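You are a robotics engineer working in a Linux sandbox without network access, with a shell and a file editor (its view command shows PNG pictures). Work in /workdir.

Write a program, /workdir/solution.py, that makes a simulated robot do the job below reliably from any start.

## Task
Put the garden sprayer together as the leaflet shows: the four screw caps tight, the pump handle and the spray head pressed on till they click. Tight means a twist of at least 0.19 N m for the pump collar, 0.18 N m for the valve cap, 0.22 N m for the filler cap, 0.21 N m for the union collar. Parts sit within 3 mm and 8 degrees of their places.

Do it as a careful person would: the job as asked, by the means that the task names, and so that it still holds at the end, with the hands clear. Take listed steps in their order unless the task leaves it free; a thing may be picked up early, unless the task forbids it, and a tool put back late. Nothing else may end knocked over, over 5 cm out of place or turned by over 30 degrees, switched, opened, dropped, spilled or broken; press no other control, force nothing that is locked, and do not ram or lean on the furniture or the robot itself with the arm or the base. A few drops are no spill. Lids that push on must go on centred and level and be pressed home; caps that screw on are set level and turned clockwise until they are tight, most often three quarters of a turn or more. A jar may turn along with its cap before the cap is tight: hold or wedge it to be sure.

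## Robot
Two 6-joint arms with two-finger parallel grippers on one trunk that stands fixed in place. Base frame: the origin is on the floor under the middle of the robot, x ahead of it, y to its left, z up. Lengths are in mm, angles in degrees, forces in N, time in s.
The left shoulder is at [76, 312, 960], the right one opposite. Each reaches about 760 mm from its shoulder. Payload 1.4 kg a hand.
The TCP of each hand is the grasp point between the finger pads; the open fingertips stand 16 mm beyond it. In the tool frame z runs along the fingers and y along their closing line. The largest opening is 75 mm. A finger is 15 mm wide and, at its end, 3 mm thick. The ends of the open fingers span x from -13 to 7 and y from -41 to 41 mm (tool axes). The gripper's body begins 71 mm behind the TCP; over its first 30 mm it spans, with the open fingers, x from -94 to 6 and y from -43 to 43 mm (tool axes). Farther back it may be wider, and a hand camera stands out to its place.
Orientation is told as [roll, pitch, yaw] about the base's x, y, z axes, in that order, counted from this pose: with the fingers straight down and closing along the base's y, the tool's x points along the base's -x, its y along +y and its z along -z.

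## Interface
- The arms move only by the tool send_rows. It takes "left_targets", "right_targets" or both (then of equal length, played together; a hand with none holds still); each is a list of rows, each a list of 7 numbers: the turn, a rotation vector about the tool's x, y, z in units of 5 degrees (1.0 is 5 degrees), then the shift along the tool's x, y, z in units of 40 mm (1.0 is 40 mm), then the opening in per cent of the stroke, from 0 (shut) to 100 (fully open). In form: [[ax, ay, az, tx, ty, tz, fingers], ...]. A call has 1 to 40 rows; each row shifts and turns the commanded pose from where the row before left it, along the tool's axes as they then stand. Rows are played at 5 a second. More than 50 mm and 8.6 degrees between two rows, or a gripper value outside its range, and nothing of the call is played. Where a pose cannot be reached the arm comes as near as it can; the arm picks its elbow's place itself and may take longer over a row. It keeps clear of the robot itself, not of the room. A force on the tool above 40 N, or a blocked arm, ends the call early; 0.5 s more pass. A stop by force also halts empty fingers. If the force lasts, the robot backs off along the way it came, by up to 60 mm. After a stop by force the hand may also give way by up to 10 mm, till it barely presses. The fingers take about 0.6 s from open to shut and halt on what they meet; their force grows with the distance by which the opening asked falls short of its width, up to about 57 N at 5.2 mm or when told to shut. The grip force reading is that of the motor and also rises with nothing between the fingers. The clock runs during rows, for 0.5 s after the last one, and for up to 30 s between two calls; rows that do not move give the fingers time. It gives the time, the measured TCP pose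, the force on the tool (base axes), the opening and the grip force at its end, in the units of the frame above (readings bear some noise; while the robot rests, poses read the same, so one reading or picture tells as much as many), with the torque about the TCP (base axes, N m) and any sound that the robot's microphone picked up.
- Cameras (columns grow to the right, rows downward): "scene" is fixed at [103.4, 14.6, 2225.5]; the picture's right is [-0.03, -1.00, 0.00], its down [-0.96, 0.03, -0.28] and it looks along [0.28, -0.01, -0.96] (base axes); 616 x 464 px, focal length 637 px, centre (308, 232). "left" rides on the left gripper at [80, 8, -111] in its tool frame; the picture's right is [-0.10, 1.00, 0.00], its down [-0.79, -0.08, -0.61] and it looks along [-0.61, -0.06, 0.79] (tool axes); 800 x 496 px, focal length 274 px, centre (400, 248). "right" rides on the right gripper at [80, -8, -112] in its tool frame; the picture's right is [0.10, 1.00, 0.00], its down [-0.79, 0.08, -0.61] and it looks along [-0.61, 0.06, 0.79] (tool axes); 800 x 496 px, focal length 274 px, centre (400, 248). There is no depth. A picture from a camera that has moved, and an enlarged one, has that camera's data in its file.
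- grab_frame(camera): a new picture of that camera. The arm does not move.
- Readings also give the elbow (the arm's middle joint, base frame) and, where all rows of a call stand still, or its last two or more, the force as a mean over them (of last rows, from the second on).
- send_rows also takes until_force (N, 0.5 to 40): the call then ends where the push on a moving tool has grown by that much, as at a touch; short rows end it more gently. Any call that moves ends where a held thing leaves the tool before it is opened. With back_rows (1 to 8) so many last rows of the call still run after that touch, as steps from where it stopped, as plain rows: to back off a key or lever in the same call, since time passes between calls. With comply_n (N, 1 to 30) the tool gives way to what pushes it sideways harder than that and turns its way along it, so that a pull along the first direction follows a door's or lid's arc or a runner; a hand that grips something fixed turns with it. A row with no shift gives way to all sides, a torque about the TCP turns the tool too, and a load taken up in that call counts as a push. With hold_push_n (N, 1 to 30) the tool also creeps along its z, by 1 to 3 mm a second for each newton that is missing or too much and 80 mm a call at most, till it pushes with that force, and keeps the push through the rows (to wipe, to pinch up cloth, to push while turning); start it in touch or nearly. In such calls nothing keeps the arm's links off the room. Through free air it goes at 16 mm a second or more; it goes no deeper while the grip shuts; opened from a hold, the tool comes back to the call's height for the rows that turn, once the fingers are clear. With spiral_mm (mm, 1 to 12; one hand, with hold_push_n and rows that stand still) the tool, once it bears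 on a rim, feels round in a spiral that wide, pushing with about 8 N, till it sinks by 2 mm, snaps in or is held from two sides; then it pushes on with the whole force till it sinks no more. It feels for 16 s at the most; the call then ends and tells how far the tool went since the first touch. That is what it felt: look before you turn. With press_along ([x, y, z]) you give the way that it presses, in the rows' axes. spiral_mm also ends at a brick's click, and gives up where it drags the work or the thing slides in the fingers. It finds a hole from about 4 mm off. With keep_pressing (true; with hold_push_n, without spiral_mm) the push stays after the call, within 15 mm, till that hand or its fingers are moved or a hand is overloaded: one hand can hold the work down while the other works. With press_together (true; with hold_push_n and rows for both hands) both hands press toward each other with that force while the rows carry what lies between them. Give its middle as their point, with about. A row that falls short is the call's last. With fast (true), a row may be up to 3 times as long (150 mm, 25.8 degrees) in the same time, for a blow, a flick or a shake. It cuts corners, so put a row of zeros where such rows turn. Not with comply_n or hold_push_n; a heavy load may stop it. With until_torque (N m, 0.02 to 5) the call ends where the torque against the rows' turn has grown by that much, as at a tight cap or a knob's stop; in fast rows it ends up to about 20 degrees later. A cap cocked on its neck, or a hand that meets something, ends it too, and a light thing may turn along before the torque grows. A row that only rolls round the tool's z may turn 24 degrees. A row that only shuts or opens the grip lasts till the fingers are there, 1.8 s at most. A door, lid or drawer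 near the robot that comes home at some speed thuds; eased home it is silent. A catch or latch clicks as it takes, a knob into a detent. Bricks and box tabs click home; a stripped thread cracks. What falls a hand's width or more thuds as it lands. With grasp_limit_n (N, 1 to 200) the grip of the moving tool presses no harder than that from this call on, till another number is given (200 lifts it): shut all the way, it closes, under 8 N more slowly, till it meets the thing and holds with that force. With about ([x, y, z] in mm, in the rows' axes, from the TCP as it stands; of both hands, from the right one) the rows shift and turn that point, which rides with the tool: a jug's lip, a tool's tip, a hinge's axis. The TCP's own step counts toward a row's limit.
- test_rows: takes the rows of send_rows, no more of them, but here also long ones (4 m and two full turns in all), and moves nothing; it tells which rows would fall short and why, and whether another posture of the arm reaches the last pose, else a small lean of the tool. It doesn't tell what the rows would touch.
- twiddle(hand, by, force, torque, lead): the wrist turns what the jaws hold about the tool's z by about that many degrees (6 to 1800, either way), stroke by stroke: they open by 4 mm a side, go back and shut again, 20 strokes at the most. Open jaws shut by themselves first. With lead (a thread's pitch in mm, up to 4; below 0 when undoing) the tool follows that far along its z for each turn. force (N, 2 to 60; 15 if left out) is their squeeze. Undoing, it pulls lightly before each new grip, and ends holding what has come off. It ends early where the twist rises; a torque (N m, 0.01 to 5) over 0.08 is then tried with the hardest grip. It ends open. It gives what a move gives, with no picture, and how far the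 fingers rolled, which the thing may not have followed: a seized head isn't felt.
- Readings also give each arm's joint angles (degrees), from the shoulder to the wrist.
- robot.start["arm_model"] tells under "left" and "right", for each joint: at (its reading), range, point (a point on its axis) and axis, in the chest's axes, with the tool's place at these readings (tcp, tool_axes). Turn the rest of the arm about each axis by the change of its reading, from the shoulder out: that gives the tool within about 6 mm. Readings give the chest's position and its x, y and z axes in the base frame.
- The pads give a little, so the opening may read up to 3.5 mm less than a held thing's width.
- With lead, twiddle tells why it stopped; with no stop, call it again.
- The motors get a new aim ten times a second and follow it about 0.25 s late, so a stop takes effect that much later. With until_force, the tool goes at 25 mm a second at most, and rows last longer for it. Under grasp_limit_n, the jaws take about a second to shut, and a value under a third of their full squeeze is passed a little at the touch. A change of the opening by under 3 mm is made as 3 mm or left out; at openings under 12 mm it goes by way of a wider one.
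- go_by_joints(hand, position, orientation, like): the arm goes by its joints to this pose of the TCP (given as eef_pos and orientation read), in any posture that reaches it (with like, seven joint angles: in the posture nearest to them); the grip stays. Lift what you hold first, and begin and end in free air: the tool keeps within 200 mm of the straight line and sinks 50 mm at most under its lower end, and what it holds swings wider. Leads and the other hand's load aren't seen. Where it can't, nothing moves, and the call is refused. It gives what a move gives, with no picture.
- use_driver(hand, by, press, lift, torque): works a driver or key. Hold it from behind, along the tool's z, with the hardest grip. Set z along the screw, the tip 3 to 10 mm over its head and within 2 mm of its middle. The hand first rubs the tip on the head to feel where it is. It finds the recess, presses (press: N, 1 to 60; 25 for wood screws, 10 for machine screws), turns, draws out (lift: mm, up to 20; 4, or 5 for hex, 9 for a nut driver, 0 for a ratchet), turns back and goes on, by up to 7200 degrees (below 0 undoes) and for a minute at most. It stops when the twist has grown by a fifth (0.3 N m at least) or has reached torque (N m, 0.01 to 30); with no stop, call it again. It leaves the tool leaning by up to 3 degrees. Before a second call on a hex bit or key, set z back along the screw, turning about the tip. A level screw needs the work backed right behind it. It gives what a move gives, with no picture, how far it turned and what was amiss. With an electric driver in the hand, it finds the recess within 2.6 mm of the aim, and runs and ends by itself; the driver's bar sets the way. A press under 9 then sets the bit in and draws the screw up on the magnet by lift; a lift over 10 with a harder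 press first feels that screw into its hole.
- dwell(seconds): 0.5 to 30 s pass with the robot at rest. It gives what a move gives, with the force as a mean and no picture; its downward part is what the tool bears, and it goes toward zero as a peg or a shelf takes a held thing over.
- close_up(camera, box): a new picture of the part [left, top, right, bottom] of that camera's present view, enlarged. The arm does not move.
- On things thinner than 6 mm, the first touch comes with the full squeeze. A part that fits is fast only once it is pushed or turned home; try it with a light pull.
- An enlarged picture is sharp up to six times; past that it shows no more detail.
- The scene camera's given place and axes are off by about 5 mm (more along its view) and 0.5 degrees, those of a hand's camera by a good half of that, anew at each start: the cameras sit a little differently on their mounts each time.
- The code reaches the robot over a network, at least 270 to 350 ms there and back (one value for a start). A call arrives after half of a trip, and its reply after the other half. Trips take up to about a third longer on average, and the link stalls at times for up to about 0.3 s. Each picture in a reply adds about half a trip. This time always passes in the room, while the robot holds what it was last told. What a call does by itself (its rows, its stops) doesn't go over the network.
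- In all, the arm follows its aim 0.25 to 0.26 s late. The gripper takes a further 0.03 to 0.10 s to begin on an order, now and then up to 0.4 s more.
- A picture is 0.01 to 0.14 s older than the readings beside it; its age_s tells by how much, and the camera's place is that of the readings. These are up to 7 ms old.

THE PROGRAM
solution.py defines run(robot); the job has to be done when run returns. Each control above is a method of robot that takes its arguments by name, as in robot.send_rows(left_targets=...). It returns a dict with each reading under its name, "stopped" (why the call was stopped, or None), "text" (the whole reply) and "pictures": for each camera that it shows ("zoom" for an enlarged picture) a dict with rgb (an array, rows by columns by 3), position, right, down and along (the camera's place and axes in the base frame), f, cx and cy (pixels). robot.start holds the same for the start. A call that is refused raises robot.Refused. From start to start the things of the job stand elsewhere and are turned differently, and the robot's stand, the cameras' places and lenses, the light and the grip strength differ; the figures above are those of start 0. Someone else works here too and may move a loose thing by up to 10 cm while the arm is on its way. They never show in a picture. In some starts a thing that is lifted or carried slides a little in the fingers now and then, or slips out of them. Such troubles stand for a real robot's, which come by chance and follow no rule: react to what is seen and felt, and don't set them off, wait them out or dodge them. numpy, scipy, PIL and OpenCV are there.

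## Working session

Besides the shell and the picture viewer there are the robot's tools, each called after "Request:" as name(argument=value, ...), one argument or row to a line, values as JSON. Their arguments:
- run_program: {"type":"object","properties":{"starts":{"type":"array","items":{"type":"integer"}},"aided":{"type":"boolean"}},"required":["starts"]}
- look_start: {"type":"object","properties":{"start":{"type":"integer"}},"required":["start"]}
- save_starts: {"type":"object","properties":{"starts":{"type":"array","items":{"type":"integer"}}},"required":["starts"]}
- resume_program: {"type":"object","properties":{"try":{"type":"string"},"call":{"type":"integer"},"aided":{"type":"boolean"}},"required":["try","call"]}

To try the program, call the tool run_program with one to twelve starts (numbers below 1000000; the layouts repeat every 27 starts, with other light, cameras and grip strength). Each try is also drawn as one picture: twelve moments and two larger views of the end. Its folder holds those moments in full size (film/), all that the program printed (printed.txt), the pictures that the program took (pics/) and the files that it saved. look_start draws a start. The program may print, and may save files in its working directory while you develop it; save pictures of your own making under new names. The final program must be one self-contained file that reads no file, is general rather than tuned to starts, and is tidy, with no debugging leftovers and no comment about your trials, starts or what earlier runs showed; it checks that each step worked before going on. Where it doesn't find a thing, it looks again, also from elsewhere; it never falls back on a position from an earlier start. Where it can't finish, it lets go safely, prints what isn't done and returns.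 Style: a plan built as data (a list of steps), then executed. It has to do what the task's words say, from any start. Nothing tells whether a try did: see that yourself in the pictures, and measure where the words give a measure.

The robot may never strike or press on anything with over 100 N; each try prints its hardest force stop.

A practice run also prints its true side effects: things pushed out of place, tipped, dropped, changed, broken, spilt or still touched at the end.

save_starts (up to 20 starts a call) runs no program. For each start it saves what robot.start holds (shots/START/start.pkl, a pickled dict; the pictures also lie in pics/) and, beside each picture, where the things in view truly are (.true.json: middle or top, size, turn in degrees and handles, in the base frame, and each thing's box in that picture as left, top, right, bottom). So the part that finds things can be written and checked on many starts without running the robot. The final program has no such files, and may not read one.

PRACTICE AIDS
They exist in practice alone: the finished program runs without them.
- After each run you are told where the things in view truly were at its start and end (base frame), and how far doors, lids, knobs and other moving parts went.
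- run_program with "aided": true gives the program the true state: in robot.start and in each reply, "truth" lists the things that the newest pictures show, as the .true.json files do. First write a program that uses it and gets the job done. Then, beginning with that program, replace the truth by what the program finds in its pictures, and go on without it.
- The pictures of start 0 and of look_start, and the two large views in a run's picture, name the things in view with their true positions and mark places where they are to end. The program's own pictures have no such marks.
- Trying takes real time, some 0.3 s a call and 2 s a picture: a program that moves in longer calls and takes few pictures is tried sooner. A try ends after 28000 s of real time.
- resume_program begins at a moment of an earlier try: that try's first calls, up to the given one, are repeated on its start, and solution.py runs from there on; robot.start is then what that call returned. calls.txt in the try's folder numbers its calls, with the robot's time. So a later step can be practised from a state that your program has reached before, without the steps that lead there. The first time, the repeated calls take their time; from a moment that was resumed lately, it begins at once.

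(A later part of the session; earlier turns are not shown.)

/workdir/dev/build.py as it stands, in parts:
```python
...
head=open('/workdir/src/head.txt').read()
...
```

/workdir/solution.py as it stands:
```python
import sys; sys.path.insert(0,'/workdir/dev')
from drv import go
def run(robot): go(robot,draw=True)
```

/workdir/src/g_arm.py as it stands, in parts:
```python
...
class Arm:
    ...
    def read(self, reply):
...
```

```bash
cd /workdir; ls; ls src dev; cat dev/build.py; cat src/head.txt; wc -l src/*.py; df -h /workdir | tail -1; ls runs
```

```text
dev
mont.py
pics
runs
shots
solution.py
src
start0
dev:
L6.pkl
P13.pkl
P15.pkl
P9.pkl
__pycache__
build.py
col.py
drv.py
ed.py
exp1.py
f1.py
f2.py
f3.py
f4.py
fake.py
flex.py
fr1.py
fr2.py
fr3.py
fr4.py
fr5.py
fr6.py
fr7.py
lg.sh
mkspring.py
mon.sh
mos.py
p1.py
p2.py
pfit.py
pic.py
pl.py
rb.py
ref.png
sfm.py
showspring.py
solution_drv.py
sv.py
t1.py
t10.py
t11.py
t12.py
t13.py
t14.py
t15.py
t16.py
t17.py
t18.py
t2.py
t20.py
t3.py
t4.py
t5.py
t6.py
t7.py
t8.py
t9.py
tspring.py
viz.py

src:
__pycache__
a_geom.py
b_chain.py
c_solids.py
d_fit.py
e_calib.py
f_shapes.py
g_arm.py
h_cell.py
head.txt
hooks.py
i_find.py
j_grasp.py
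k_skill.py
l_steps.py
m_plan.py
"""Joins the modules in src into one file."""
import glob,re,sys
out=sys.argv[1] if len(sys.argv)>1 else '/workdir/solution.py'
head=open('/workdir/src/head.txt').read()
bodies=[]
for f in sorted(glob.glob('/workdir/src/[a-m]_*.py')):
    lines=[l for l in open(f).read().split('\n') if not l.rstrip().endswith('#D') and not re.match(r'(from \S+ import|import )',l)]
    bodies.append('\n'.join(lines).strip('\n'))
s=head+'\n'+'\n\n\n'.join(bodies)+'\n'
s=re.sub(r'\n{4,}','\n\n\n',s)
compile(s,out,'exec')
assert 'log(' not in s.replace('np.log(','') and 'draw(' not in s.replace('withdraw(','') and 'S[' not in re.sub(r'[A-Z_]S\[','',s)
open(out,'w').write(s);print(out,s.count('\n'),'lines')
"""Puts the garden sprayer together with two arms and their hand cameras.

The hands' cameras find the bench and the parts by fitting models of their edges to pictures.
One arm then carries out each step of PLAN (at the end of this file) while the other watches from
the side. Each step is checked by sight, feel or sound, and is tried again if it has not worked.
"""

from collections import namedtuple
from functools import cached_property, lru_cache

import cv2
import numpy as np
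from scipy.spatial import ConvexHull
from scipy.spatial.distance import cdist
from scipy.spatial.transform import Rotation
    92 src/a_geom.py
    90 src/b_chain.py
   213 src/c_solids.py
   293 src/d_fit.py
    95 src/e_calib.py
   230 src/f_shapes.py
   342 src/g_arm.py
   347 src/h_cell.py
    32 src/hooks.py
   371 src/i_find.py
   243 src/j_grasp.py
   197 src/k_skill.py
   333 src/l_steps.py
    85 src/m_plan.py
  2963 total
/dev/vda        252G   11G   71G  14% /
001_start0
004_start0
005_start13
005_start28
005_start30
006_start57
007_start1
008_start1
009_start1
010_start54
010_start58
010_start59
010_start64
010_start71
010_start72
010_start73
010_start75
010_start76
010_start77
010_start78
010_start80
011_start1
012_start1
013_start1
014_start1
015_start1
016_start1
017_start1
018_start1
019_start1
020_start1
021_start1
022_start5
023_start54
023_start58
023_start59
023_start64
023_start71
023_start72
023_start73
023_start75
023_start76
023_start77
023_start78
023_start80
024_start2
025_start2
026_start2
027_start2
028_start2
029_start2
030_start2
031_start109
031_start111
031_start114
031_start115
031_start116
031_start117
031_start119
031_start120
034_start135
034_start139
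034_start140
034_start145
034_start152
034_start153
034_start154
034_start156
034_start158
034_start159
037_start166
037_start175
038_start164
038_start169
038_start174
038_start176
038_start177
038_start178
038_start182
038_start184
038_start187
038_start188
```

```bash
cd /workdir; grep -h "^from\|^import" src/[a-m]_*.py | sort | uniq -c; cat src/l_steps.py
```

```text
      1 from a_geom import *
      1 from b_chain import *
      1 from c_solids import *
      1 from collections import namedtuple
      1 from d_fit import *
      1 from e_calib import *
      1 from f_shapes import *
      1 from functools import cached_property, lru_cache
      1 from g_arm import *
      1 from h_cell import *
      1 from hooks import S  #D
      1 from hooks import log, draw  #D
      1 from hooks import log, draw, S  #D
      1 from i_find import *
      1 from j_grasp import *
      1 from k_skill import *
      1 from l_steps import *
      1 from numpy.lib.stride_tricks import sliding_window_view
      1 from scipy.spatial import ConvexHull
      1 from scipy.spatial.distance import cdist
      1 from scipy.spatial.transform import Rotation
      1 import cv2
      1 import numpy as np
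from k_skill import *

# --------------------------------------------------------------------------------------
# The kinds of step. Heights are those of a part's foot above the floor.
# --------------------------------------------------------------------------------------


class Insert:
    """Sets a part into or onto a neck, down to its seat.

    On the way it passes gates: heights at which it must be in line with a guide (a fitted part)
    or else with the neck. It is let go at its seat, or at the height of release if there is one.
    It counts as jammed when it holds the arm back by the lag. A tight part is pushed to its seat
    with a force.
    """

    def __init__(self, part, neck, seat, gates, release=None, above=None, yaw=0.0, lag=11.0, force=0):
        self.part, self.neck, self.seat, self.gates, self.yaw = part, neck, seat, gates, yaw
        self.release, self.above, self.lag, self.force = release or seat, above or gates[0][0], lag, force

    def __str__(self):
        return f"fit the {self.part}"

    def done(self, part):
        return part.state == "fitted"

    def seated(self, part):
        off = part.pose[:3, 3] - on_neck(self.neck, self.seat)
        slack = 2.5 if part.name == "spring" or self.force or off[2] < -1.5 else 1.0
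        return (np.hypot(*off[:2]) < 2.2 * slack and -13 < off[2] < 1.4 * slack
                and angle_between(part.axis, UP) < 3.5 * slack)

    def do(self, hands, part):
        hands.find(part)
        if part.threaded and not self.seated(part):
            part.lose()
            raise Trouble(f"the {part.name} isn't seen on its thread")
        if part.amiss or not self.seated(part):
            part.amiss = False
            self.bring(hands, part)
        if part.state == "loose" and self.seated(part):
            part.home = pose(on_neck(self.neck, self.seat)) @ spun(yaw_of(part.pose))[0]
            sunk = self.seat - part.pose[2, 3]
            part.pose = shifted(part.home, -UP * sunk * (sunk > 1.5))
            part.state, part.known = "fitted", True

    def bring(self, hands, part):
        cell, planner, rise = hands.cell, hands.planner, self.above - self.release + 12
        starts = planner.starts(part)
        goals = [Site(cell, part, pose(on_neck(self.neck, self.release)) @ spun(self.yaw + turn)[0], rise + 5, abs(turn) / 300)
                 for turn in ([0] if part.round else sorted(range(-150, 181, 30), key=abs))]
        plan = planner.best(part, [(start, goal) for goal in goals for start in starts])
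        if plan is None:
            plan = planner.staging(part, starts, goals)
            if plan is None:
                part.lose()
                raise Trouble(f"the {part.name} can't be grasped")
            hands.pick(part, *plan[:2])
            return hands.lay_down(plan[2])
        grasp, pick, put = plan
        arm = put.arm
        hands.pick(part, grasp, pick)
        cell.travel(arm, shifted(put.tool, UP * rise))
        cell.orient(arm)
        tools = [shifted(put.tool, shift) for shift in (UP * (rise - 9), UP * rise, 0 * UP, put.back)]
        hands.post_watcher(arm, tools, part, tools[0] @ arm.in_hand, self.gates[-1][0])
        self.lower(hands, arm)
        if self.force:
            self.push_on(hands, arm)
        arm.way_out = put
        hands.withdraw(arm)
        part.state = "loose"
        if not self.force:
            part.pose = shifted(part.pose, UP * (self.seat - part.pose[2, 3]))
        hands.measure(part)

    def push_on(self, hands, arm):
        arm.grip(0, grasp_limit_n=200)
        for force in self.force + np.array([0, 2, 4]):
            arm.press(force, self.seat + 1)
            hands.sight(arm)
            if arm.load.pose[2, 3] < self.seat + 3:
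                return
        raise Trouble(f"the {self.part} doesn't slide on")

    def spot(self, cell, guide):
        """What the part is to be centred on: the top of a guide, or else the neck."""
        if guide is None:
            return on_neck(self.neck, 0)
        return apply(cell.parts[guide].pose, UP * cell.parts[guide].height) * [1, 1, 0]

    def lowest(self, cell, arm, spot):
        """The height at which to let the part go, as it sits in the hand."""
        for height in self.release + np.array([-0.3, 1, 2.5, 4]):
            postures, slack = arm.postures(arm.upright_at(spot, height)[None])
            if slack[0] > 1 and cell.clearance(arm, postures, without=[arm.load], alone=True)[0] > -0.5:
                return height
        raise Trouble(f"the {self.part} sits badly in the hand")

    def lower(self, hands, arm):
        """Takes the held part down through its gates and, unless it is a tight one, on to where it is let go."""
        cell, part = hands.cell, arm.load
        hands.sight(arm, cell.parts.get(self.gates[0][1]), 1.5)
        for _ in range(4):
            self.lowest(cell, arm, on_neck(self.neck, 0))
            self.line_up(hands, arm)
            if all(self.pass_gate(hands, arm, *gate) for gate in self.gates) and (self.force or self.sink(cell, arm)):
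                return
            arm.slide(shifted(arm.tool, UP * (self.above + 6 - part.pose[2, 3])), 5.0)
        raise Trouble(f"the {self.part} doesn't go in")

    def sink(self, cell, arm):
        """Goes down in growing stages. A part that jams shows by holding the soft arm back."""
        spot, stage = self.spot(cell, self.gates[-1][1]), 6.0
        height, lowest = arm.load.pose[2, 3], self.lowest(cell, arm, spot)
        while True:
            height, stage = lowest if height - stage < lowest + 2 else height - stage, stage * 1.4
            tool = arm.upright_at(spot, height)
            arm.slide(tool, 4.0, touching=True)
            if arm.load.pose[2, 3] > max(height + 3.5, lowest + 6):
                arm.wiggle(tool, 1.5)
            log("  sink", height, arm.load.pose[:3, 3] - spot - height * UP, arm.force)  #D
            if arm.load.pose[2, 3] > max(height + self.lag, lowest + 6):
                log(" blocked sinking", height)  #D
                return False
            if height == lowest:
                return True

    def line_up(self, hands, arm):
        cell, guide = hands.cell, self.gates[0][1]
        for _ in range(4):
            arm.hover(self.spot(cell, guide), self.above + 3)
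            hands.sight(arm, cell.parts.get(guide))
            miss = np.linalg.norm((arm.load.pose[:3, 3] - self.spot(cell, guide))[:2])
            if miss < 0.9 and angle_between(arm.load.axis, UP) < 1.3:
                return

    def pass_gate(self, hands, arm, height, guide):
        part, spot = arm.load, self.spot(hands.cell, guide)
        if part.pose[2, 3] > height + 12:
            arm.hover(spot, height + 3)
        depth = max(height - 5, self.seat - 1)
        tool = arm.upright_at(spot, depth)
        arm.slide(tool, 2.5, touching=True)
        for radius in (2.0, 3.2, None):
            hands.sight(arm)
            lean = angle_between(part.axis, UP)
            if part.pose[2, 3] < height - 0.4 * (height - depth) and lean < 3:
                return True
            log(" blocked at", height)  #D
            if radius is None or lean > 4:
                return False
            arm.wiggle(tool, radius)


class Fasten:
    """A step that makes a part fast which has been set on its neck."""

    def __init__(self, part, neck, home):
        self.part, self.neck, self.home = part, neck, home

    def done(self, part):
        return part.state == "fitted" and part.fast

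    def attend(self, hands, part, stop, turn):
        """Brings the arms to where one can take the part and turn it, and the other can watch."""
        cell, arm = hands.cell, stop.arm
        tools = [turned(stop.tool, np.radians(angle) * UP, on_neck(self.neck, 0))
                 for angle in np.linspace(0, turn, 2 + int(abs(turn) / 20))] + [shifted(stop.tool, stop.back)]
        cell.park(cell.other(arm))
        cell.travel(arm, tools[-1], opening=stop.opening)
        hands.post_watcher(arm, tools, part, part.pose, part.pose[2, 3] - 4)


class Screw(Fasten):
    """Turns a cap clockwise, stroke by stroke, till it is tight at its home height."""

    PITCH, FRICTION = 3.0, 0.55
    STOPPING_TORQUE, SLIPPING_TORQUE, CATCHING_TORQUE = 0.25, 0.55, 0.35

    def __str__(self):
        return f"screw the {self.part} tight"

    def plan(self, hands, part):
        for doubt in (0.07, 0.02):
            site = Site(hands.cell, part, pose(on_neck(self.neck, self.home)), 12, doubt=doubt)
            plan = hands.planner.best(part, [[site]], most_lean=61, stroking=True)
            if plan:
                return plan
        raise Trouble(f"there is no room to turn the {self.part}")

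    def do(self, hands, part):
        part.pose = pose(on_neck(self.neck, part.pose[2, 3]))
        grasp, stop = self.plan(hands, part)
        stop = stop._replace(tool=shifted(stop.tool, UP * (part.pose[2, 3] - self.home)))
        log("screw", part.name, stop.arm.side, grasp.label, stop.sweep, stop.arm.posture(stop.tool))  #D
        self.attend(hands, part, stop, -stop.sweep)
        hands.reach(part, stop)
        part.known = False
        self.tighten(hands, part, stop._replace(tool=shifted(stop.tool, -UP * stop.tool[2, 3] + UP * grasp.first[2, 3])))
        hands.withdraw(stop.arm)
        part.pose = part.home = pose(on_neck(self.neck, self.home))
        part.fast = part.known = True

    def tighten(self, hands, part, stop):
        """The stop's tool is that for a cap with its foot on the floor."""
        squeeze = self.SLIPPING_TORQUE / (2 * self.FRICTION * part.radius / 1000)
        start, total, jams, twists_ = part.home[2, 3], 0.0, 0, [0.1]
        for count in range(60):
            press = 0.5 if part.pose[2, 3] < start - 1.0 else 2.0 + total / 400
            turn, twist = self.stroke(hands, part, stop, squeeze, 0, stop.sweep, press)
            stop = self.swing_back(part, stop, turn)
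            hard = twist - np.median(twists_) > 0.25
            total, jams, twists_ = total + turn, (jams + 1) * hard, twists_ + [twist] * (not hard)
            above = self.follow(hands, part, -turn, hard or count % 3 == 0) - self.home
            part.threaded = part.pose[2, 3] < start - 1.5
            if hard and above < 0.9 or jams > 1 and above < 2.5:
                return
            if above < 0.4:
                squeeze *= 1.1
            if jams > 2:
                self.turn_back(hands, part, stop, 1.3 * squeeze, start)
                raise Trouble(f"the {self.part} binds on its thread")
            if total > 700 and part.pose[2, 3] > start - 0.7:
                part.state, part.amiss = "loose", True
                break
        raise Trouble(f"the {self.part} doesn't take its thread")

    def follow(self, hands, part, turn, look):
        """The cap's height after an anticlockwise turn: by the thread's pitch, or by a look at it."""
        height = np.clip(part.pose[2, 3] + self.PITCH * turn / 360, self.home, part.home[2, 3] + 1)
        part.pose = pose(on_neck(self.neck, height))
        if look:
            fit = hands.watch(part, [(part, twists(part.centre, [0.5, 0.5, 1.2], [0.7, 0.7, 0]))])
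            log("  cap", fit.support(part), part.pose[:3, 3] - on_neck(self.neck, 0), angle_between(part.axis, UP))  #D
            if fit.support(part)[0] < 0.3:
                hands.measure(part)
            part.pose = pose(on_neck(self.neck, part.pose[2, 3] if fit.shows(part) else height))
        return part.pose[2, 3]

    def turn_back(self, hands, part, stop, squeeze, start):
        """Unscrews the cap to where its thread begins, and leaves it there."""
        for _ in range(2 + int(360 * (start - part.pose[2, 3]) / self.PITCH / stop.sweep)):
            self.stroke(hands, part, stop, squeeze, stop.sweep, 0, 0.0)
            self.follow(hands, part, stop.sweep, True)
        part.threaded = False

    def stroke(self, hands, part, stop, squeeze, first, last, press):
        """Turns the cap with one grip, and a little on if the torque rises. Tells the turn and the torque."""
        arm, spot = stop.arm, on_neck(self.neck, 0)
        start = shifted(stop.tool, UP * part.pose[2, 3])
        pressed = shifted(start, -UP * press)
        if first:
            arm.play(arm.swing_round(start, spot, 0, first) + [None])
        hands.close(arm, part, 2 * part.radius, squeeze)
        limit = dict(until_torque=self.STOPPING_TORQUE) if last > first else {}
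        halted = arm.play(arm.swing_round(pressed, spot, first, last, self.PITCH), touching=True, **limit)
        turn, twist = -np.degrees(twist_between(start, arm.tool)[5]), min(arm.twist(spot), 0.2)
        log(" stroke", turn, bool(halted), arm.twist(spot), arm.force)  #D
        if halted and turn < stop.sweep - 14:
            arm.play(arm.swing_round(pressed, spot, turn, turn + 14, self.PITCH) + [None], touching=True)
            turn, twist = -np.degrees(twist_between(start, arm.tool)[5]), arm.twist(spot)
            log("   more", turn, twist, arm.force)  #D
        arm.grip(stop.opening)
        return turn, twist

    def swing_back(self, part, stop, turn):
        """Takes the open hand back for the next stroke. If it catches on the way, the strokes get shorter."""
        arm, spot = stop.arm, on_neck(self.neck, 0)
        start = shifted(stop.tool, UP * part.pose[2, 3])
        if not arm.play(arm.swing_round(start, spot, turn, 0) + [None], until_torque=self.CATCHING_TORQUE):
            return stop
        caught = -np.degrees(twist_between(start, arm.tool)[5])
        clear = np.clip(caught + 15, 0, stop.sweep)
        log(" CAUGHT at", caught)  #D
        arm.play(arm.swing_round(start, spot, caught, clear) + [None])
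        turn = -np.radians(clear) * UP
        arm.way_out = stop._replace(tool=turned(stop.tool, turn, spot), back=rot(turn) @ stop.back, sweep=stop.sweep - clear)
        if arm.way_out.sweep < 20:
            raise Trouble(f"the hand catches on something beside the {self.part}")
        return arm.way_out


class Press(Fasten):
    """Turns a part to its heading, if it has one, and presses it on till it clicks."""

    MOST_FORCE = 25

    def __init__(self, part, neck, home, yaw=None):
        super().__init__(part, neck, home)
        self.yaw = yaw

    def __str__(self):
        return f"press the {self.part} on"

    def turn_left(self, part):
        return 0.0 if self.yaw is None else wrap(self.yaw - yaw_of(part.pose))

    def plan(self, hands, part):
        """A grasp and a stop, and how far the part can be turned with them."""
        wanted, spot = self.turn_left(part), on_neck(self.neck, 0)
        low = shifted(part.pose, UP * (self.home - part.pose[2, 3]))
        for lean, turn in ((lean, wanted / share) for lean in (51, 71) for share in (1, 2, 3, 5)):
            sites = [Site(hands.cell, part, turned(low, np.radians(angle) * UP, spot), 12)
                     for angle in np.linspace(0, turn, 1 + int(np.ceil(abs(turn) / 25)))]
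            plan = hands.planner.best(part, [sites], most_lean=lean)
            if plan:
                first = plan[1]._replace(tool=part.pose @ inv(low) @ plan[1].tool)
                return plan[0], first, plan[-1], turn
        raise Trouble(f"there is no room to press the {self.part}")

    def do(self, hands, part):
        part.pose = pose(on_neck(self.neck, part.pose[2, 3])) @ spun(yaw_of(part.pose))[0]
        grasp, stop, last, turn = self.plan(hands, part)
        arm, spot = stop.arm, on_neck(self.neck, 0)
        log("press", part.name, arm.side, grasp.label, turn, arm.posture(stop.tool))  #D
        self.attend(hands, part, stop, turn)
        hands.take(part, grasp, stop, squeeze=200)
        for _ in range(3):
            arm.play(arm.swing_round(arm.tool, spot, 0, -turn) + [None], touching=True)
            arm.way_out = last
            hands.sight(arm)
            turn = self.turn_left(part)
            if not 2 < abs(turn) < 15:
                break
        if abs(turn) < 4 and not part.clicked:
            arm.press(self.MOST_FORCE, self.home - 9)
        hands.withdraw(arm)
        part.state = "loose"
        hands.measure(part)
        part.state, part.known = "fitted", True
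        part.clicked &= part.pose[2, 3] < self.home + 2.5
        part.fast = part.clicked and abs(self.turn_left(part)) < 5.5
```

```bash
cd /workdir; cat src/k_skill.py src/m_plan.py
```

```text
from j_grasp import *
from hooks import S  #D

# --------------------------------------------------------------------------------------
# Taking, carrying and watching parts
# --------------------------------------------------------------------------------------


def on_neck(neck, height):
    return np.array([*NECKS[neck], height])


def yaw_of(place):
    return float(np.degrees(np.arctan2(place[1, 0], place[0, 0])))


class Hands:
    def __init__(self, robot):
        self.cell = Cell(robot)
        self.finder = Finder(self.cell)
        self.planner = Planner(self.cell, self.finder.ground)

    def prepare(self):
        cell, views = self.cell, []
        for arm in cell.arms:
            cell.park(arm)
        for arm in cell.arms:
            views += cell.calibrate(arm)
            cell.park(arm)
        self.finder.search(self.finder.lost(), views)

    def find(self, part):
        for _ in range(2):
            if part.state == "lost":
                self.finder.search([part])
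        if part.state == "lost":
            raise Impasse(f"the {part.name} isn't found")

    # ---- holding

    def reach(self, part, stop):
        """Brings the open fingers round a part, looking at it before and after. Tells the tool's pose."""
        cell, arm = self.cell, stop.arm
        hold, expected = inv(part.pose) @ stop.tool, part.pose
        cell.travel(arm, shifted(stop.tool, stop.back), opening=stop.opening)
        cell.orient(arm)
        heading = 0.0 if part.round and abs(part.axis[2]) > 0.99 else 0.7
        for spread in (3.0, 1.0):
            before = part.pose
            ways = (part.play() if part.state == "fitted" and part.round else
                    twists(part.centre, [spread, spread, 0.7], [0.3, 0.3, heading * spread]))
            fit = cell.observe([(arm, part.centre, 2.6 * part.size + 25)], [(part, ways)])
            log("  look", part.name, fit.support(part), part.pose[:3, 3] - before[:3, 3], gap(before, part.pose)[1], "nudge", gap(arm.nudge @ arm.tool, arm.tool))  #D
            if not fit.shows(part) or np.linalg.norm(part.centre - apply(expected, part.middle)) > 7:
                part.pose = before
                if spread > 1 and not part.trusted:
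                    part.lose()
                    raise Trouble(f"the {part.name} isn't where it was")
            if spread > 1:
                arm.way_out = stop
                arm.approach(part.pose @ hold, 10 * unit(stop.back), within=1.2, tries=2)
        if gap(arm.tool, part.pose @ hold)[0] > 1.4:
            arm.approach(part.pose @ hold, 10 * unit(stop.back), within=1.2, tries=3)
        log("  at grasp", twist_between(part.pose @ hold, arm.tool) * [1, 1, 1, 57, 57, 57])  #D
        part.trusted = False
        return part.pose @ hold

    def close(self, arm, part, width, squeeze):
        """Shuts the fingers on a part. The soft seal gives way to about half its width."""
        least, most = (0.3 * width, width) if part.soft else (width - 4.5, width + 1.5)
        arm.grip(0, grasp_limit_n=12 if part.soft else squeeze)
        log("  gripped", arm.opening, "of", width)  #D
        if not max(least, 1.5) < arm.opening < most:
            part.lose()
            raise Trouble(f"the fingers don't hold the {part.name}")

    def take(self, part, grasp, stop, squeeze=30):
        arm = stop.arm
        self.reach(part, stop)
        self.close(arm, part, grasp.width, squeeze)
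        arm.take(part, grasp)

    def pick(self, part, grasp, stop):
        arm, part.pose = stop.arm, stop.site.place
        log(part.name, arm.side, grasp.label, stop.cost, stop.site.rise, arm.posture(stop.tool))  #D
        self.cell.park(self.cell.other(arm))
        self.take(part, grasp, stop)
        arm.way_out = None
        if arm.slide(shifted(arm.tool, UP * stop.site.rise), 6.0):
            arm.way_out = stop
            self.withdraw(arm)
            part.lose()
            raise Trouble(f"the {part.name} doesn't come free")

    def withdraw(self, arm):
        """Opens the fingers and takes them away from the place where they are."""
        stop, arm.way_out = arm.way_out, None
        if arm.load:
            arm.unload()
        arm.grip(stop.opening)
        arm.slide(shifted(arm.tool, stop.back), 7.0)

    def slips(self, arm, scale):
        """The ways in which a held part may have moved in the fingers."""
        pads = apply(arm.tool, [0, 0, 8])
        return twists(pads, np.array([1.5, 0.4, 1.5]) * scale, np.array([1.2, 3, 1.2]) * scale, arm.tool)

    def lay_down(self, stop):
        """Puts the held part on the board; it is then looked for anew."""
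        cell, arm, part = self.cell, stop.arm, stop.arm.load
        cell.travel(arm, shifted(stop.tool, UP * stop.site.rise))
        cell.orient(arm)
        before = arm.in_hand
        if not cell.observe([(arm, part.centre, 2.6 * part.size + 25)], [(part, self.slips(arm, 1.5))]).shows(part):
            arm.hold(arm.tool @ before)
        balls = hand_balls(arm.opening)
        lowest = min(apply(stop.tool @ arm.in_hand, part.skin)[:, 2].min(),
                     np.min(apply(stop.tool, balls[:, :3])[:, 2] - balls[:, 3]) - 1)
        arm.approach(shifted(stop.tool, UP * (BOARD + 0.3 - lowest)), 9 * UP, within=1.5, tries=2)
        arm.way_out = stop
        self.withdraw(arm)

    def free_hand(self, arm):
        """After a step has gone wrong, leaves the hand empty and in free air."""
        if arm.way_out:
            self.withdraw(arm)
        elif arm.load:
            part, foot = arm.load, arm.load.pose[:3, 3]
            if part.near_home():
                arm.slide(shifted(arm.tool, UP * max(part.clear_height + 10 - foot[2], 0)), 5.0)
            self.cell.park(self.cell.other(arm))
            self.lay_down(self.planner.put_down(arm))

    # ---- watching

    def post_watcher(self, arm, tools, part, place, height):
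        """Takes the other arm to where it sees a part from the side, and its neck at a height.

        The working arm is to go through the tool poses; at the first, the part is at the place.
        """
        cell, watcher = self.cell, self.cell.other(arm)
        postures = arm.postures(np.array(tools))[0]
        busy = arm.balls(postures, STROKE).reshape(-1, 4)
        across = unit(np.cross(UP, place[:3, 3] - (tools[0] @ arm.mount)[:3, 3]))

        def cost(sight, distance, postures):
            return 1.2 * (1 - np.abs(sight @ across)) + np.abs(sight[:, 2] + 0.4) + distance / 600

        hiding = cell.things(part) + arm.blinds(postures[0], arm.opening)
        ring = (part.radius + 3) * spun(YAWS[::3])[:, :3, 0] + [*place[:2, 3], height + 4]
        sights = np.vstack([apply(place, part.outposts[:24]), ring])
        cell.travel(watcher, cell.viewpoint(watcher, sights.mean(0), cost, keep_off=(busy, hiding), sights=sights))
        cell.orient(watcher)

    def orient(self):
        for arm in self.cell.arms:
            self.cell.orient(arm)

    def watch(self, part, sought):
        """Looks with both cameras at a part on or over its neck."""
        low, high = part.home[:3, 3] * [1, 1, 0] + 835 * UP, apply(part.pose, UP * part.height)
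        field = max(105.0, np.linalg.norm(high - low) + 30)
        return self.cell.observe([(arm, (low + high) / 2, field) for arm in self.cell.arms], sought)

    def sight(self, arm, guide=None, scale=0.5):
        """Finds the held part, and the guide that it is to go onto."""
        part = arm.load
        for scale in (scale, 2.0, 4.0):
            before, sought = arm.in_hand, [(part, self.slips(arm, scale))]
            if guide:
                guide.pose = guide.home
                sought.append((guide, 1.3 * guide.play()))
            fit = self.watch(part, sought)
            log("  sight", fit.support(part), guide and fit.support(guide), "off", part.pose[:3, 3] - part.home[:3, 3] * [1, 1, 0], "guide", guide and (apply(guide.pose, UP * guide.height) - guide.home[:3, 3])[:2], "lean", np.degrees(swing(part.axis, UP))[:2], "F", arm.force, "hand", apply(arm.in_hand, [0, 0, 0]))  #D
            if fit.shows(part):
                if guide and fit.support(guide)[0] < 0.3 and fit.support(guide)[1] > 30:
                    guide.lose()
                    raise Trouble(f"the {guide.name} isn't in its place")
                return
            arm.hold(arm.tool @ before)
            self.orient()
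        raise Trouble(f"the {part.name} isn't seen in the hand")

    def measure(self, part):
        """Finds a part that has been let go on its neck."""
        expected = part.pose
        for scale in (1.0, 2.5):
            part.pose = expected
            ways = twists(part.centre, np.array([1, 1, 2.5]) * scale, np.array([2, 2, 0 if part.round else 3]) * scale)
            fit = self.watch(part, [(part, ways)])
            log("  measure", part.name, fit.support(part), part.pose[:3, 3] - part.home[:3, 3] * [1, 1, 0], angle_between(part.axis, UP), yaw_of(part.pose))  #D
            if fit.shows(part):
                return
            self.orient()
        part.pose = expected
        part.lose()
        raise Trouble(f"the {part.name} isn't seen on its neck")
from l_steps import *

# --------------------------------------------------------------------------------------
# The plan, in the leaflet's order
# --------------------------------------------------------------------------------------

PLAN = [
    Insert("sieve", "filler", 818.8, [(853.0, None)]),
    Insert("seal", "pump", 852.0, [(855.0, None)]),
    Insert("pin", "valve", 840.2, [(855.0, None)], release=843.0),
    Insert("dip tube", "union", 769.3, [(855.0, None)]),
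    Insert("spring", "valve", 846.2, [(888.2, "pin")], release=857.0, lag=3.5),
    Insert("barrel", "pump", 780.3, [(864.0, "seal"), (852.0, None)]),
    Insert("riser", "union", 858.4, [(868.4, "dip tube")]),
    Insert("rod", "pump", 784.3, [(873.0, "barrel")]),
    Insert("bush", "pump", 865.1, [(924.3, "rod"), (873.0, "barrel")]),
    Insert("filler cap", "filler", 851.2, [(861.8, "sieve")]),
    Screw("filler cap", "filler", 842.4),
    Insert("valve cap", "valve", 853.0, [(866.2, "pin")], above=888.2),
    Screw("valve cap", "valve", 844.3),
    Insert("union collar", "union", 852.9, [(892.3, "riser"), (868.4, "riser")], above=920.7),
    Screw("union collar", "union", 843.8),
    Insert("pump collar", "pump", 852.9, [(885.3, "rod"), (873.2, "barrel")], above=924.3),
    Screw("pump collar", "pump", 844.0),
    Insert("head", "union", 910.0, [(920.7, "riser")], yaw=-90.0, force=12),
    Press("head", "union", 902.8, yaw=-90.0),
    Insert("handle", "pump", 909.8, [(924.3, "rod")]),
    Press("handle", "pump", 908.4),
]
TRIES, KNOCKS = 9, 3


def left_to_do(hands):
    return [step for step in PLAN if not step.done(hands.cell.parts[step.part])]


def clear_hands(hands):
    for arm in hands.cell.arms:
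        for _ in range(3):
            try:
                hands.free_hand(arm)
                hands.cell.orient(arm)
                break
            except Trouble as trouble:
                print(trouble)


def carry_out(hands):
    """Does the first step that isn't done, again and again, till none is left or one keeps failing."""
    tries = dict.fromkeys(PLAN, 0)
    while left_to_do(hands):
        step = left_to_do(hands)[0]
        tries[step] += 1
        if tries[step] > TRIES or hands.cell.knocks > KNOCKS or any(arm.load for arm in hands.cell.arms):
            return
        S["hook"](hands, step)  #D
        try:
            step.do(hands, hands.cell.parts[step.part])
        except Trouble as trouble:
            print(f"{step}: {trouble}")
            log("TROUBLE", step, ":", trouble)  #D
            clear_hands(hands)
            if isinstance(trouble, Impasse):
                return


def run(robot):
    try:
        hands = Hands(robot)
        for step in PLAN:
            if isinstance(step, Insert):
                part = hands.cell.parts[step.part]
                part.home, part.clear_height = pose(on_neck(step.neck, step.seat)), step.above
        hands.prepare()
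    except Trouble as trouble:
        print(f"Nothing is done: {trouble}")
        return
    carry_out(hands)
    for arm in hands.cell.arms:
        try:
            hands.cell.park(arm)
        except Trouble as trouble:
            print(trouble)
    left = left_to_do(hands)
    print("Not done: " + "; ".join(map(str, left)) if left else "The sprayer is put together.")
```

```bash
cd /workdir; python - <<'E'
s=open('src/head.txt').read()
s=s.replace("import numpy as np\n","import numpy as np\nfrom numpy.lib.stride_tricks import sliding_window_view\n")
open('src/head.txt','w').write(s)
E
python dev/build.py; cp solution.py dev/solution_built1.py; python -c "import solution"; for d in runs/03[0-7]*; do rm -rf $d/pics; done; df -h . | tail -1; cat src/h_cell.py
```

```text
/workdir/solution.py 2899 lines
/dev/vda        252G  9.5G   72G  12% /
from g_arm import *
from scipy.spatial.distance import cdist
from hooks import log, draw  #D

# --------------------------------------------------------------------------------------
# The workcell: both arms at the bench, the room that they have, and what they see
# --------------------------------------------------------------------------------------


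def search(views, things, ways, members, others=(), count=4000):
    """Finds things from far off. The members (the views, or the things) move in the given ways."""
    random = np.random.default_rng(0)
    cameras_move = views[0] in members
    edges = [[Edges(view, thing, list(things) + list(others), 14 if cameras_move else 9)
              for thing in things if thing.crisp] for view in views]
    edges = [(view, group) for view, group in zip(views, edges) if sum(map(len, group))]
    centre = members[0].pose[:3, 3]
    guesses = random.normal(size=(count, ways.shape[1])) * 1.1
    for blur, keep, jitter in ((7, 60, 0.25), (3.5, 20, 0.1), (2, 2, 0)):
        moves = moves_of((-1 if cameras_move else 1) * guesses @ ways.T, centre)
        scores = sum(likeness(view, group, moves, blur) / len(edges) for view, group in edges)
        best = guesses[np.argsort(0.002 * np.sum(guesses ** 2, 1) - scores)[:keep]]
        guesses = np.vstack([best] + [best + jitter * random.normal(size=best.shape) * random.random((keep, 1))
                                      for _ in range(1500 // keep)])
    move = moves_of(best[:1] @ ways.T, centre)[0]
    for member in members:
        member.pose = move @ member.pose


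def settle_part(views, part, ways, others):
    """Fits a part from where it is expected and, if it may be far off, from where a search puts it."""
    moves = ways[:3] + np.cross(ways[3:].T, apply(part.pose, part.skin[::20])[:, None]).transpose(0, 2, 1)
    reach = 2.5 * np.linalg.norm(moves, ord=2, axis=(1, 2)).max()
    starts, found = [part.pose], []
    if reach > 4:
        search(views, [part], ways, [part], others, 3000)
        starts.append(part.pose)
    for part.pose in starts:
        fit = Fit(views, [part], [([part], ways * min(1.0, 4 / reach))], (min(reach, 3.5), 1.5), others)
        found.append((fit.support()[0] - 0.02 * len(found), part.pose))
    part.pose = max(found, key=lambda each: each[0])[1]


def find_bench(robot):
    """Where the tank stands in the base frame, from the scene camera."""
    picture = robot.start["pictures"]["scene"]
    for _ in range(3):
        best = 0.0, None
        for x, y in ((x, y) for y in (-70, 60, -200, 190) for x in (540, 440, 640)):
            things = make_bench()
            view = View(picture, shifted(camera_pose(picture), [-x, -y, 0]))
            search([view], things, twists(view.eye, [40, 50, 0], 0), [view])
            fit = Fit([view], things, [([view], twists(view.eye, 10, 0.5))], (12, 6), step=4)
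            best = max(best, (fit.support()[0], view), key=lambda found: found[0])
            if best[0] > 0.7:
                break
        if best[0] > 0.35:
            centre = np.array([0, 0, TANK_TOP])
            return (apply(camera_pose(picture) @ inv(best[1].pose), centre) - centre) * [1, 1, 0]
        picture = robot.grab_frame(camera="scene")["pictures"]["scene"]
    raise Trouble("the sprayer's bench isn't in sight")


class Cell:
    APART = 30.0

    def __init__(self, robot):
        origin = find_bench(robot)
        self.bench = make_bench()
        self.surroundings = make_surroundings(origin)
        self.parts = {name: Part(name) for name in OUTLINES}
        self.arms = [Arm(robot, side, origin) for side in ("left", "right")]
        self.unseen = Thing("unseen", [block((-260, 200), (-480, 480), (TABLE, 905))], crisp=False)
        self.random, self.wary, self.knocks = np.random.default_rng(1), True, 0

    def other(self, arm):
        return self.arms[arm is self.arms[0]]

    def things(self, *without):
        return self.bench + [p for p in self.parts.values() if p.state != "lost" and p not in without]

    # ---- room to move

    def clearance(self, arm, postures, opening=None, load=None, without=(), alone=False, enough=25.0, doubt=0.0):
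        """The room that an arm has in each of the postures, with a load (part, pose in the hand)."""
        postures = np.atleast_2d(postures)
        balls = arm.balls(postures, arm.opening if opening is None else opening, doubt)
        if load:
            skin = apply(load[1], load[0].skin[::1 + len(load[0].skin) // 150])
            tools = arm.tools(postures)
            skin = skin @ np.swapaxes(tools[:, :3, :3], 1, 2) + tools[:, None, :3, 3]
            balls = np.concatenate([np.pad(skin, ((0, 0), (0, 0), (0, 1))), balls], 1)
            without = (*without, load[0])
        centres, radii = balls[..., :3].reshape(-1, 3), balls[..., 3].ravel()
        room = radii + enough
        unseen = [self.unseen] * self.wary
        for thing in self.things(*without) + unseen:
            room = np.minimum(room, thing.distance(centres, radii + enough))
        hand = np.tile(np.arange(balls.shape[1]) < balls.shape[1] - 11, len(balls))
        room[hand] = np.minimum(room[hand], self.surroundings.distance(centres[hand], radii[hand] + enough))
        room = room - radii
        if not alone:
            other = self.other(arm)
            theirs = other.balls(other.angles[None], other.opening)[0]
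            near = np.nonzero(cdist(centres, theirs[-60:, :3]).min(1) < 190)[0]
            apart = (cdist(centres[near], theirs[:, :3]) - theirs[:, 3]).min(1) - radii[near]
            room[near] = np.minimum(room[near], apart - self.APART)
        return room.reshape(len(postures), -1).min(1)

    def between(self, arm, a, b, pace):
        """Postures from a to b along a straight line of the joints, pace mm apart at the most."""
        tools = arm.chain.tool(np.linspace(a, b, 9))
        length = sum(max(distance, 3 * turn) for distance, turn in map(gap, tools, tools[1:]))
        return np.linspace(a, b, 2 + int(length / pace))[1:]

    def route(self, arm, goal, margin):
        """Corners of a way through free air to a posture, or None."""
        load = (arm.load, arm.in_hand) if arm.load else None
        ends = np.array([arm.angles, goal])
        at_ends = self.clearance(arm, ends, load=load, enough=margin + 1)

        def free(a, b):
            way = self.between(arm, a, b, 12.0)
            away = np.abs(way[:, None] - ends).max(2)
            needed = np.minimum(margin, np.min(at_ends - 1 + 0.8 * away, axis=1))
            return all((self.clearance(arm, way[i::3], load=load, enough=margin + 1) >= needed[i::3]).all()
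                       for i in range(min(3, len(way))))

        if free(*ends):
            return [goal]
        trees = [[[ends[0]]], [[goal]]]
        low, high = arm.chain.limits[:, 0] + 6, arm.chain.limits[:, 1] - 6
        low[2] = 12
        for attempt in range(400):
            grown, facing = trees[attempt % 2], trees[1 - attempt % 2]
            stem = grown[self.random.integers(len(grown))] if attempt > 20 else grown[0]
            shift = self.random.normal(size=3) * 40 + UP * self.random.uniform(0, 120)
            tip = arm.posture(shifted(arm.tools(stem[-1]), shift))
            tip += self.random.random() * (ends[1 - attempt % 2] - tip) * 0.4 * (attempt % 4 > 1)
            tip = np.clip(tip + self.random.normal(size=6) * min(attempt, 60) / 4, low, high)
            if not free(stem[-1], tip):
                continue
            grown.append(stem + [tip])
            for branch in sorted(facing, key=lambda way: np.abs(way[-1] - tip).max())[:2]:
                if free(tip, branch[-1]):
                    corners = (grown[-1] + branch[::-1])[::-1 if attempt % 2 else 1]
                    for i in range(len(corners) - 2, 0, -1):
                        if free(corners[i - 1], corners[i + 1]):
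                            del corners[i]
                    return corners[1:]
        return None

    def travel(self, arm, tool, margin=15.0, opening=None):
        """Moves an arm through free air to a pose; the fingers go to the opening at its end."""
        arm.nudge = np.eye(4)
        for _ in range(3):
            if arm.adrift:
                arm.resync()
            corners = self.route(arm, arm.posture(tool), margin)
            if corners is None:
                raise Trouble(f"the {arm.side} arm has no free way")
            postures = []
            for a, b in zip([arm.angles] + corners, corners):
                count = len(self.between(arm, a, b, 18.0 if arm.load else 26.0)) + 1
                shares = (1 - np.cos(np.linspace(0, np.pi, count + 1)[1:])) / 2
                postures += list(a + shares[:, None] * (b - a)) + [b]
            openings = [arm.asked] * (len(postures) - 1) + [arm.asked if opening is None else opening] * 2
            stopped = arm.play(postures + [None], openings)
            log("travel", arm.side, len(corners), len(postures), np.round(gap(arm.tool, tool), 2), stopped)  #D
            if not stopped and gap(arm.tool, tool)[0] < 10:
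                return
            if "force on the tool" in str(stopped):
                self.knocks += 1
                break
        raise Trouble(f"the {arm.side} arm doesn't get where it should")

    def park(self, arm):
        """Takes an arm out of the way, to above its own base."""
        home = np.array([15.0 if arm.side == "left" else -15.0, -5, 100, 60, 0, 0])
        if np.abs(arm.angles - home).max() > 10:
            self.travel(arm, arm.tools(home))

    # ---- seeing

    def viewpoint(self, arm, target, cost, room=25.0, keep_off=None, sights=None, raised=0.42):
        """A tool pose from which the arm's camera sees the target, with the least cost.

        The cost is a function of the directions of sight, the distances and the postures.
        """
        count, random = 3000, self.random
        bearing, dip = random.uniform(-np.pi, np.pi, count), np.radians(random.uniform(5, 85, count))
        sight = np.column_stack([np.cos(dip) * np.cos(bearing), np.cos(dip) * np.sin(bearing), -np.sin(dip)])
        side = np.column_stack([-np.sin(bearing), np.cos(bearing), 0 * dip])
        cameras = np.stack([side, np.cross(sight, side), sight], -1)
        cameras = (cameras @ rot(np.outer(random.uniform(-0.9, 0.9, count), UP))
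                   @ rot(np.column_stack([random.uniform(-0.12, 0.12, count) - raised, random.uniform(-0.3, 0.3, count), 0 * dip])))
        distance = random.uniform(220, 400, count)
        tools = np.tile(np.eye(4), (count, 1, 1))
        tools[:, :3, :3], tools[:, :3, 3] = cameras, target - sight * distance[:, None]
        tools = tools @ inv(arm.mount)
        postures, slack = arm.postures(tools)
        costs = cost(sight, distance, postures) + np.abs(postures - arm.angles).max(1) / 300
        sights = np.array([target]) if sights is None else sights
        hiding = self.things() + self.other(arm).blinds() if keep_off is None else keep_off[1]
        best = 0.0, None
        for batch in np.array_split([i for i in np.argsort(costs) if slack[i] > 8][:400], 20):
            if not len(batch):
                break
            for i in batch[self.clearance(arm, postures[batch], alone=keep_off is not None, enough=room + 1) > room]:
                if keep_off and self.nearest(arm, postures[i], keep_off[0]) < room + self.APART:
                    continue
                eye = (tools[i] @ arm.mount)[:3, 3]
                near = sights + (12 if keep_off is None else 2) * unit(eye - sights)
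                seen = 1 - np.any([thing.hides(eye, near) for thing in hiding], axis=0).mean()
                best = max(best, (seen - costs[i] / 4 + 100, tools[i]), key=lambda found: found[0])
                if best[0] >= 101 - costs[i] / 4:
                    return best[1]
        if best[1] is None:
            raise Trouble(f"the {arm.side} arm has no place to look from")
        return best[1]

    def nearest(self, arm, posture, balls):
        mine = arm.balls(posture[None], arm.opening)[0]
        return (cdist(mine[:, :3], balls[:, :3]) - balls[:, 3] - mine[:, 3:]).min()

    def landmarks(self):
        return self.bench + [p for p in self.parts.values() if p.state == "fitted" and p.known]

    def fit(self, views, freedoms, reaches, sought=()):
        """Fits to the landmarks, which have some play, and to the sought things."""
        marks = [thing for thing in self.landmarks() if thing not in sought]
        poses = [thing.pose for thing in marks]
        plays = [([t for t in self.bench if t.name not in ("tank", "necks")], twists(UP * BOARD, [0.7, 0.7, 0], [0, 0, 0.3]))]
        plays += [([part], part.play()) for part in marks[len(self.bench):]]
        shown = marks + list(sought)
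        fit = Fit(views, shown, freedoms + plays, reaches, [t for t in self.things() if t not in shown])
        for thing, before in zip(marks, poses):
            thing.pose = before
        return fit

    def orient(self, arm):
        """Finds where an arm is by a whole picture, if that shows enough of the bench."""
        view = arm.look(others=self.other(arm).blinds())
        ways, expected = arm.calibration.doubt(arm.angles), view.pose
        fit = self.fit([view], [([view], ways)], (8, 3, 1.5))
        if fit.support()[0] < 0.55 and fit.support()[1] > 60:
            view.pose = expected
            ways = np.hstack([ways, twists(view.eye, 5, 0.7)])
            search([view], self.bench, ways, [view])
            fit = self.fit([view], [([view], arm.calibration.doubt(arm.angles) * 2)], (6, 3, 1.5))
        if fit.support()[0] < 0.45 and fit.support()[1] > 200:
            fit = self.find_moved_bench(arm, view) or fit
        log("  orient", arm.side, fit.support(), gap(expected, view.pose), "tank", fit.support(self.bench[0]), fit.support(self.bench[1]))  #D
        draw(fit)  #D
        if fit.support()[0] > 0.45:
            arm.calibration.learn(arm.angles, view.pose, fit.knowledge(view))
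            arm.locate(view.pose)

    def find_moved_bench(self, arm, view):
        """Looks in a view for the board having slid on the table. Tells the fit if it has."""
        expected = view.pose = arm.calibration.camera(arm.angles)
        slides, ways = twists(0 * UP, [40, 40, 0], [0, 0, 6]), arm.calibration.doubt(arm.angles)
        search([view], self.bench, slides, [view], count=12000)
        self.fit([view], [([view], np.hstack([slides / 8, ways]))], (8, 4))
        fit = self.fit([view], [([view], ways * 2)], (3, 1.5))
        move = expected @ inv(view.pose)
        move = pose(move[:3, 3] * [1, 1, 0], rot(rotvec(move[:3, :3]) * UP))
        log("  BENCH?", fit.support(), move[:3, 3], gap(move, np.eye(4)))  #D
        if fit.support()[0] < 0.6 or fit.support()[1] < 200:
            return None
        if np.linalg.norm(move[:3, 3]) > 10:
            print("The board has moved.")
            for each in self.arms:
                each.calibration.follow(move)
                each.locate(each.calibration.camera(each.angles))
            for thing in [self.surroundings] + [p for p in self.parts.values() if apply(p.pose, p.skin)[:, 2].min() < BOARD - 5]:
                thing.pose = inv(move) @ thing.pose
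        return fit

    def observe(self, shots, sought):
        """Takes pictures and finds the cameras in them, then each sought part, then all at once.

        A shot is an arm, a point and the field round it; a sought part comes with its ways.
        """
        arms = [arm for arm, _, _ in shots]
        views = [arm.look(point, field, self.other(arm).blinds()) for arm, point, field in shots]
        cameras = [([view] + [arm.load] * bool(arm.load), twists(view.eye, 0.7, 0.15)) for arm, view in zip(arms, views)]
        self.fit(views, cameras, (2.5, 1.2))
        for part, ways in sought:
            settle_part(views, part, ways, self.things(part))
        fit = self.fit(views, cameras + [([part], ways) for part, ways in sought], (1.2, 0.8), [p for p, _ in sought])
        for arm, view in zip(arms, views):
            place = arm.load and arm.load.pose
            arm.locate(view.pose)
            if arm.load:
                arm.hold(place)
        draw(fit)  #D
        return fit

    def calibrate(self, arm):
        """Finds the camera on the hand by the fingers, and the arm at the bench by a few views."""
        middle, seen, views = np.array([20.0, 0, 830]), [], []
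        for attempt in range(9):
            def cost(sight, distance, postures):
                novelty = sum(np.exp(-np.sum((postures - old)[:, 3:] ** 2, 1) / 2500) for old in seen)
                return novelty + np.abs(sight[:, 2] + 0.75) + np.abs(distance - 330) / 300 + np.maximum(0.4 - sight[:, 0], 0)
            room = 25 if seen else 45
            self.travel(arm, self.viewpoint(arm, middle, cost, room), room - 5, STROKE)
            if not arm.calibration.mount_sights:
                self.find_fingers(arm)
            view = arm.look(middle, 420, self.other(arm).blinds())
            ways = arm.calibration.doubt(arm.angles)
            search([view], self.bench, ways, [view])
            Fit([view], self.bench, [([view], ways / 2)], (8, 4))
            fit = Fit([view], self.bench, [([view], ways)], (2, 1.2))
            log("calibrate", arm.side, fit.support(), np.round(gap(view.pose, arm.camera), 2))  #D
            draw(fit)  #D
            if fit.support()[0] > 0.5:
                arm.calibration.learn(arm.angles, view.pose, fit.knowledge(view))
                seen.append(arm.angles)
                views.append(view)
            if len(seen) >= 3 and arm.calibration.mount_sights:
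                log(arm.calibration.values)  #D
                return views
        raise Trouble(f"the {arm.side} hand's camera doesn't find the bench")

    def scan(self, arm, target, field, earlier):
        """A view of a place on the bench, from elsewhere than the earlier views."""
        def cost(sight, distance, postures):
            sameness = sum(np.exp(12 * (sight @ unit(target - view.eye) - 1)) for view in earlier)
            return sameness / 1.5 + np.abs(sight[:, 2] + 0.82) + np.abs(distance - 290) / 300
        self.travel(arm, self.viewpoint(arm, target, cost, raised=0.25), opening=STROKE)
        self.orient(arm)
        return arm.look(target, field, self.other(arm).blinds())

    def find_fingers(self, arm):
        view = arm.look(apply(arm.tool, [0, 0, -15]), 110)
        view.blinds, fingers = [], finger_outline(arm.opening)
        for shift in [np.zeros(3), *(4 * self.random.normal(size=(20, 3)))]:
            view.pose = shifted(arm.calibration.given_mount, shift)
            fit = Fit([view], [fingers], [([view], twists(view.eye, 3.0, 0.3))], (7, 3, 1.5, 0.8), step=3)
            log("fingers", fit.support(), view.eye - arm.calibration.given_mount[:3, 3])  #D
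            if fit.support()[0] > 0.85:
                knowledge, scatter = fit.knowledge(view), np.array([0.7] * 3 + [0.005] * 3) ** 2
                arm.calibration.learn_mount(view.pose, np.linalg.solve(np.eye(6) + knowledge * scatter, knowledge))
                arm.mount = view.pose
                return
```

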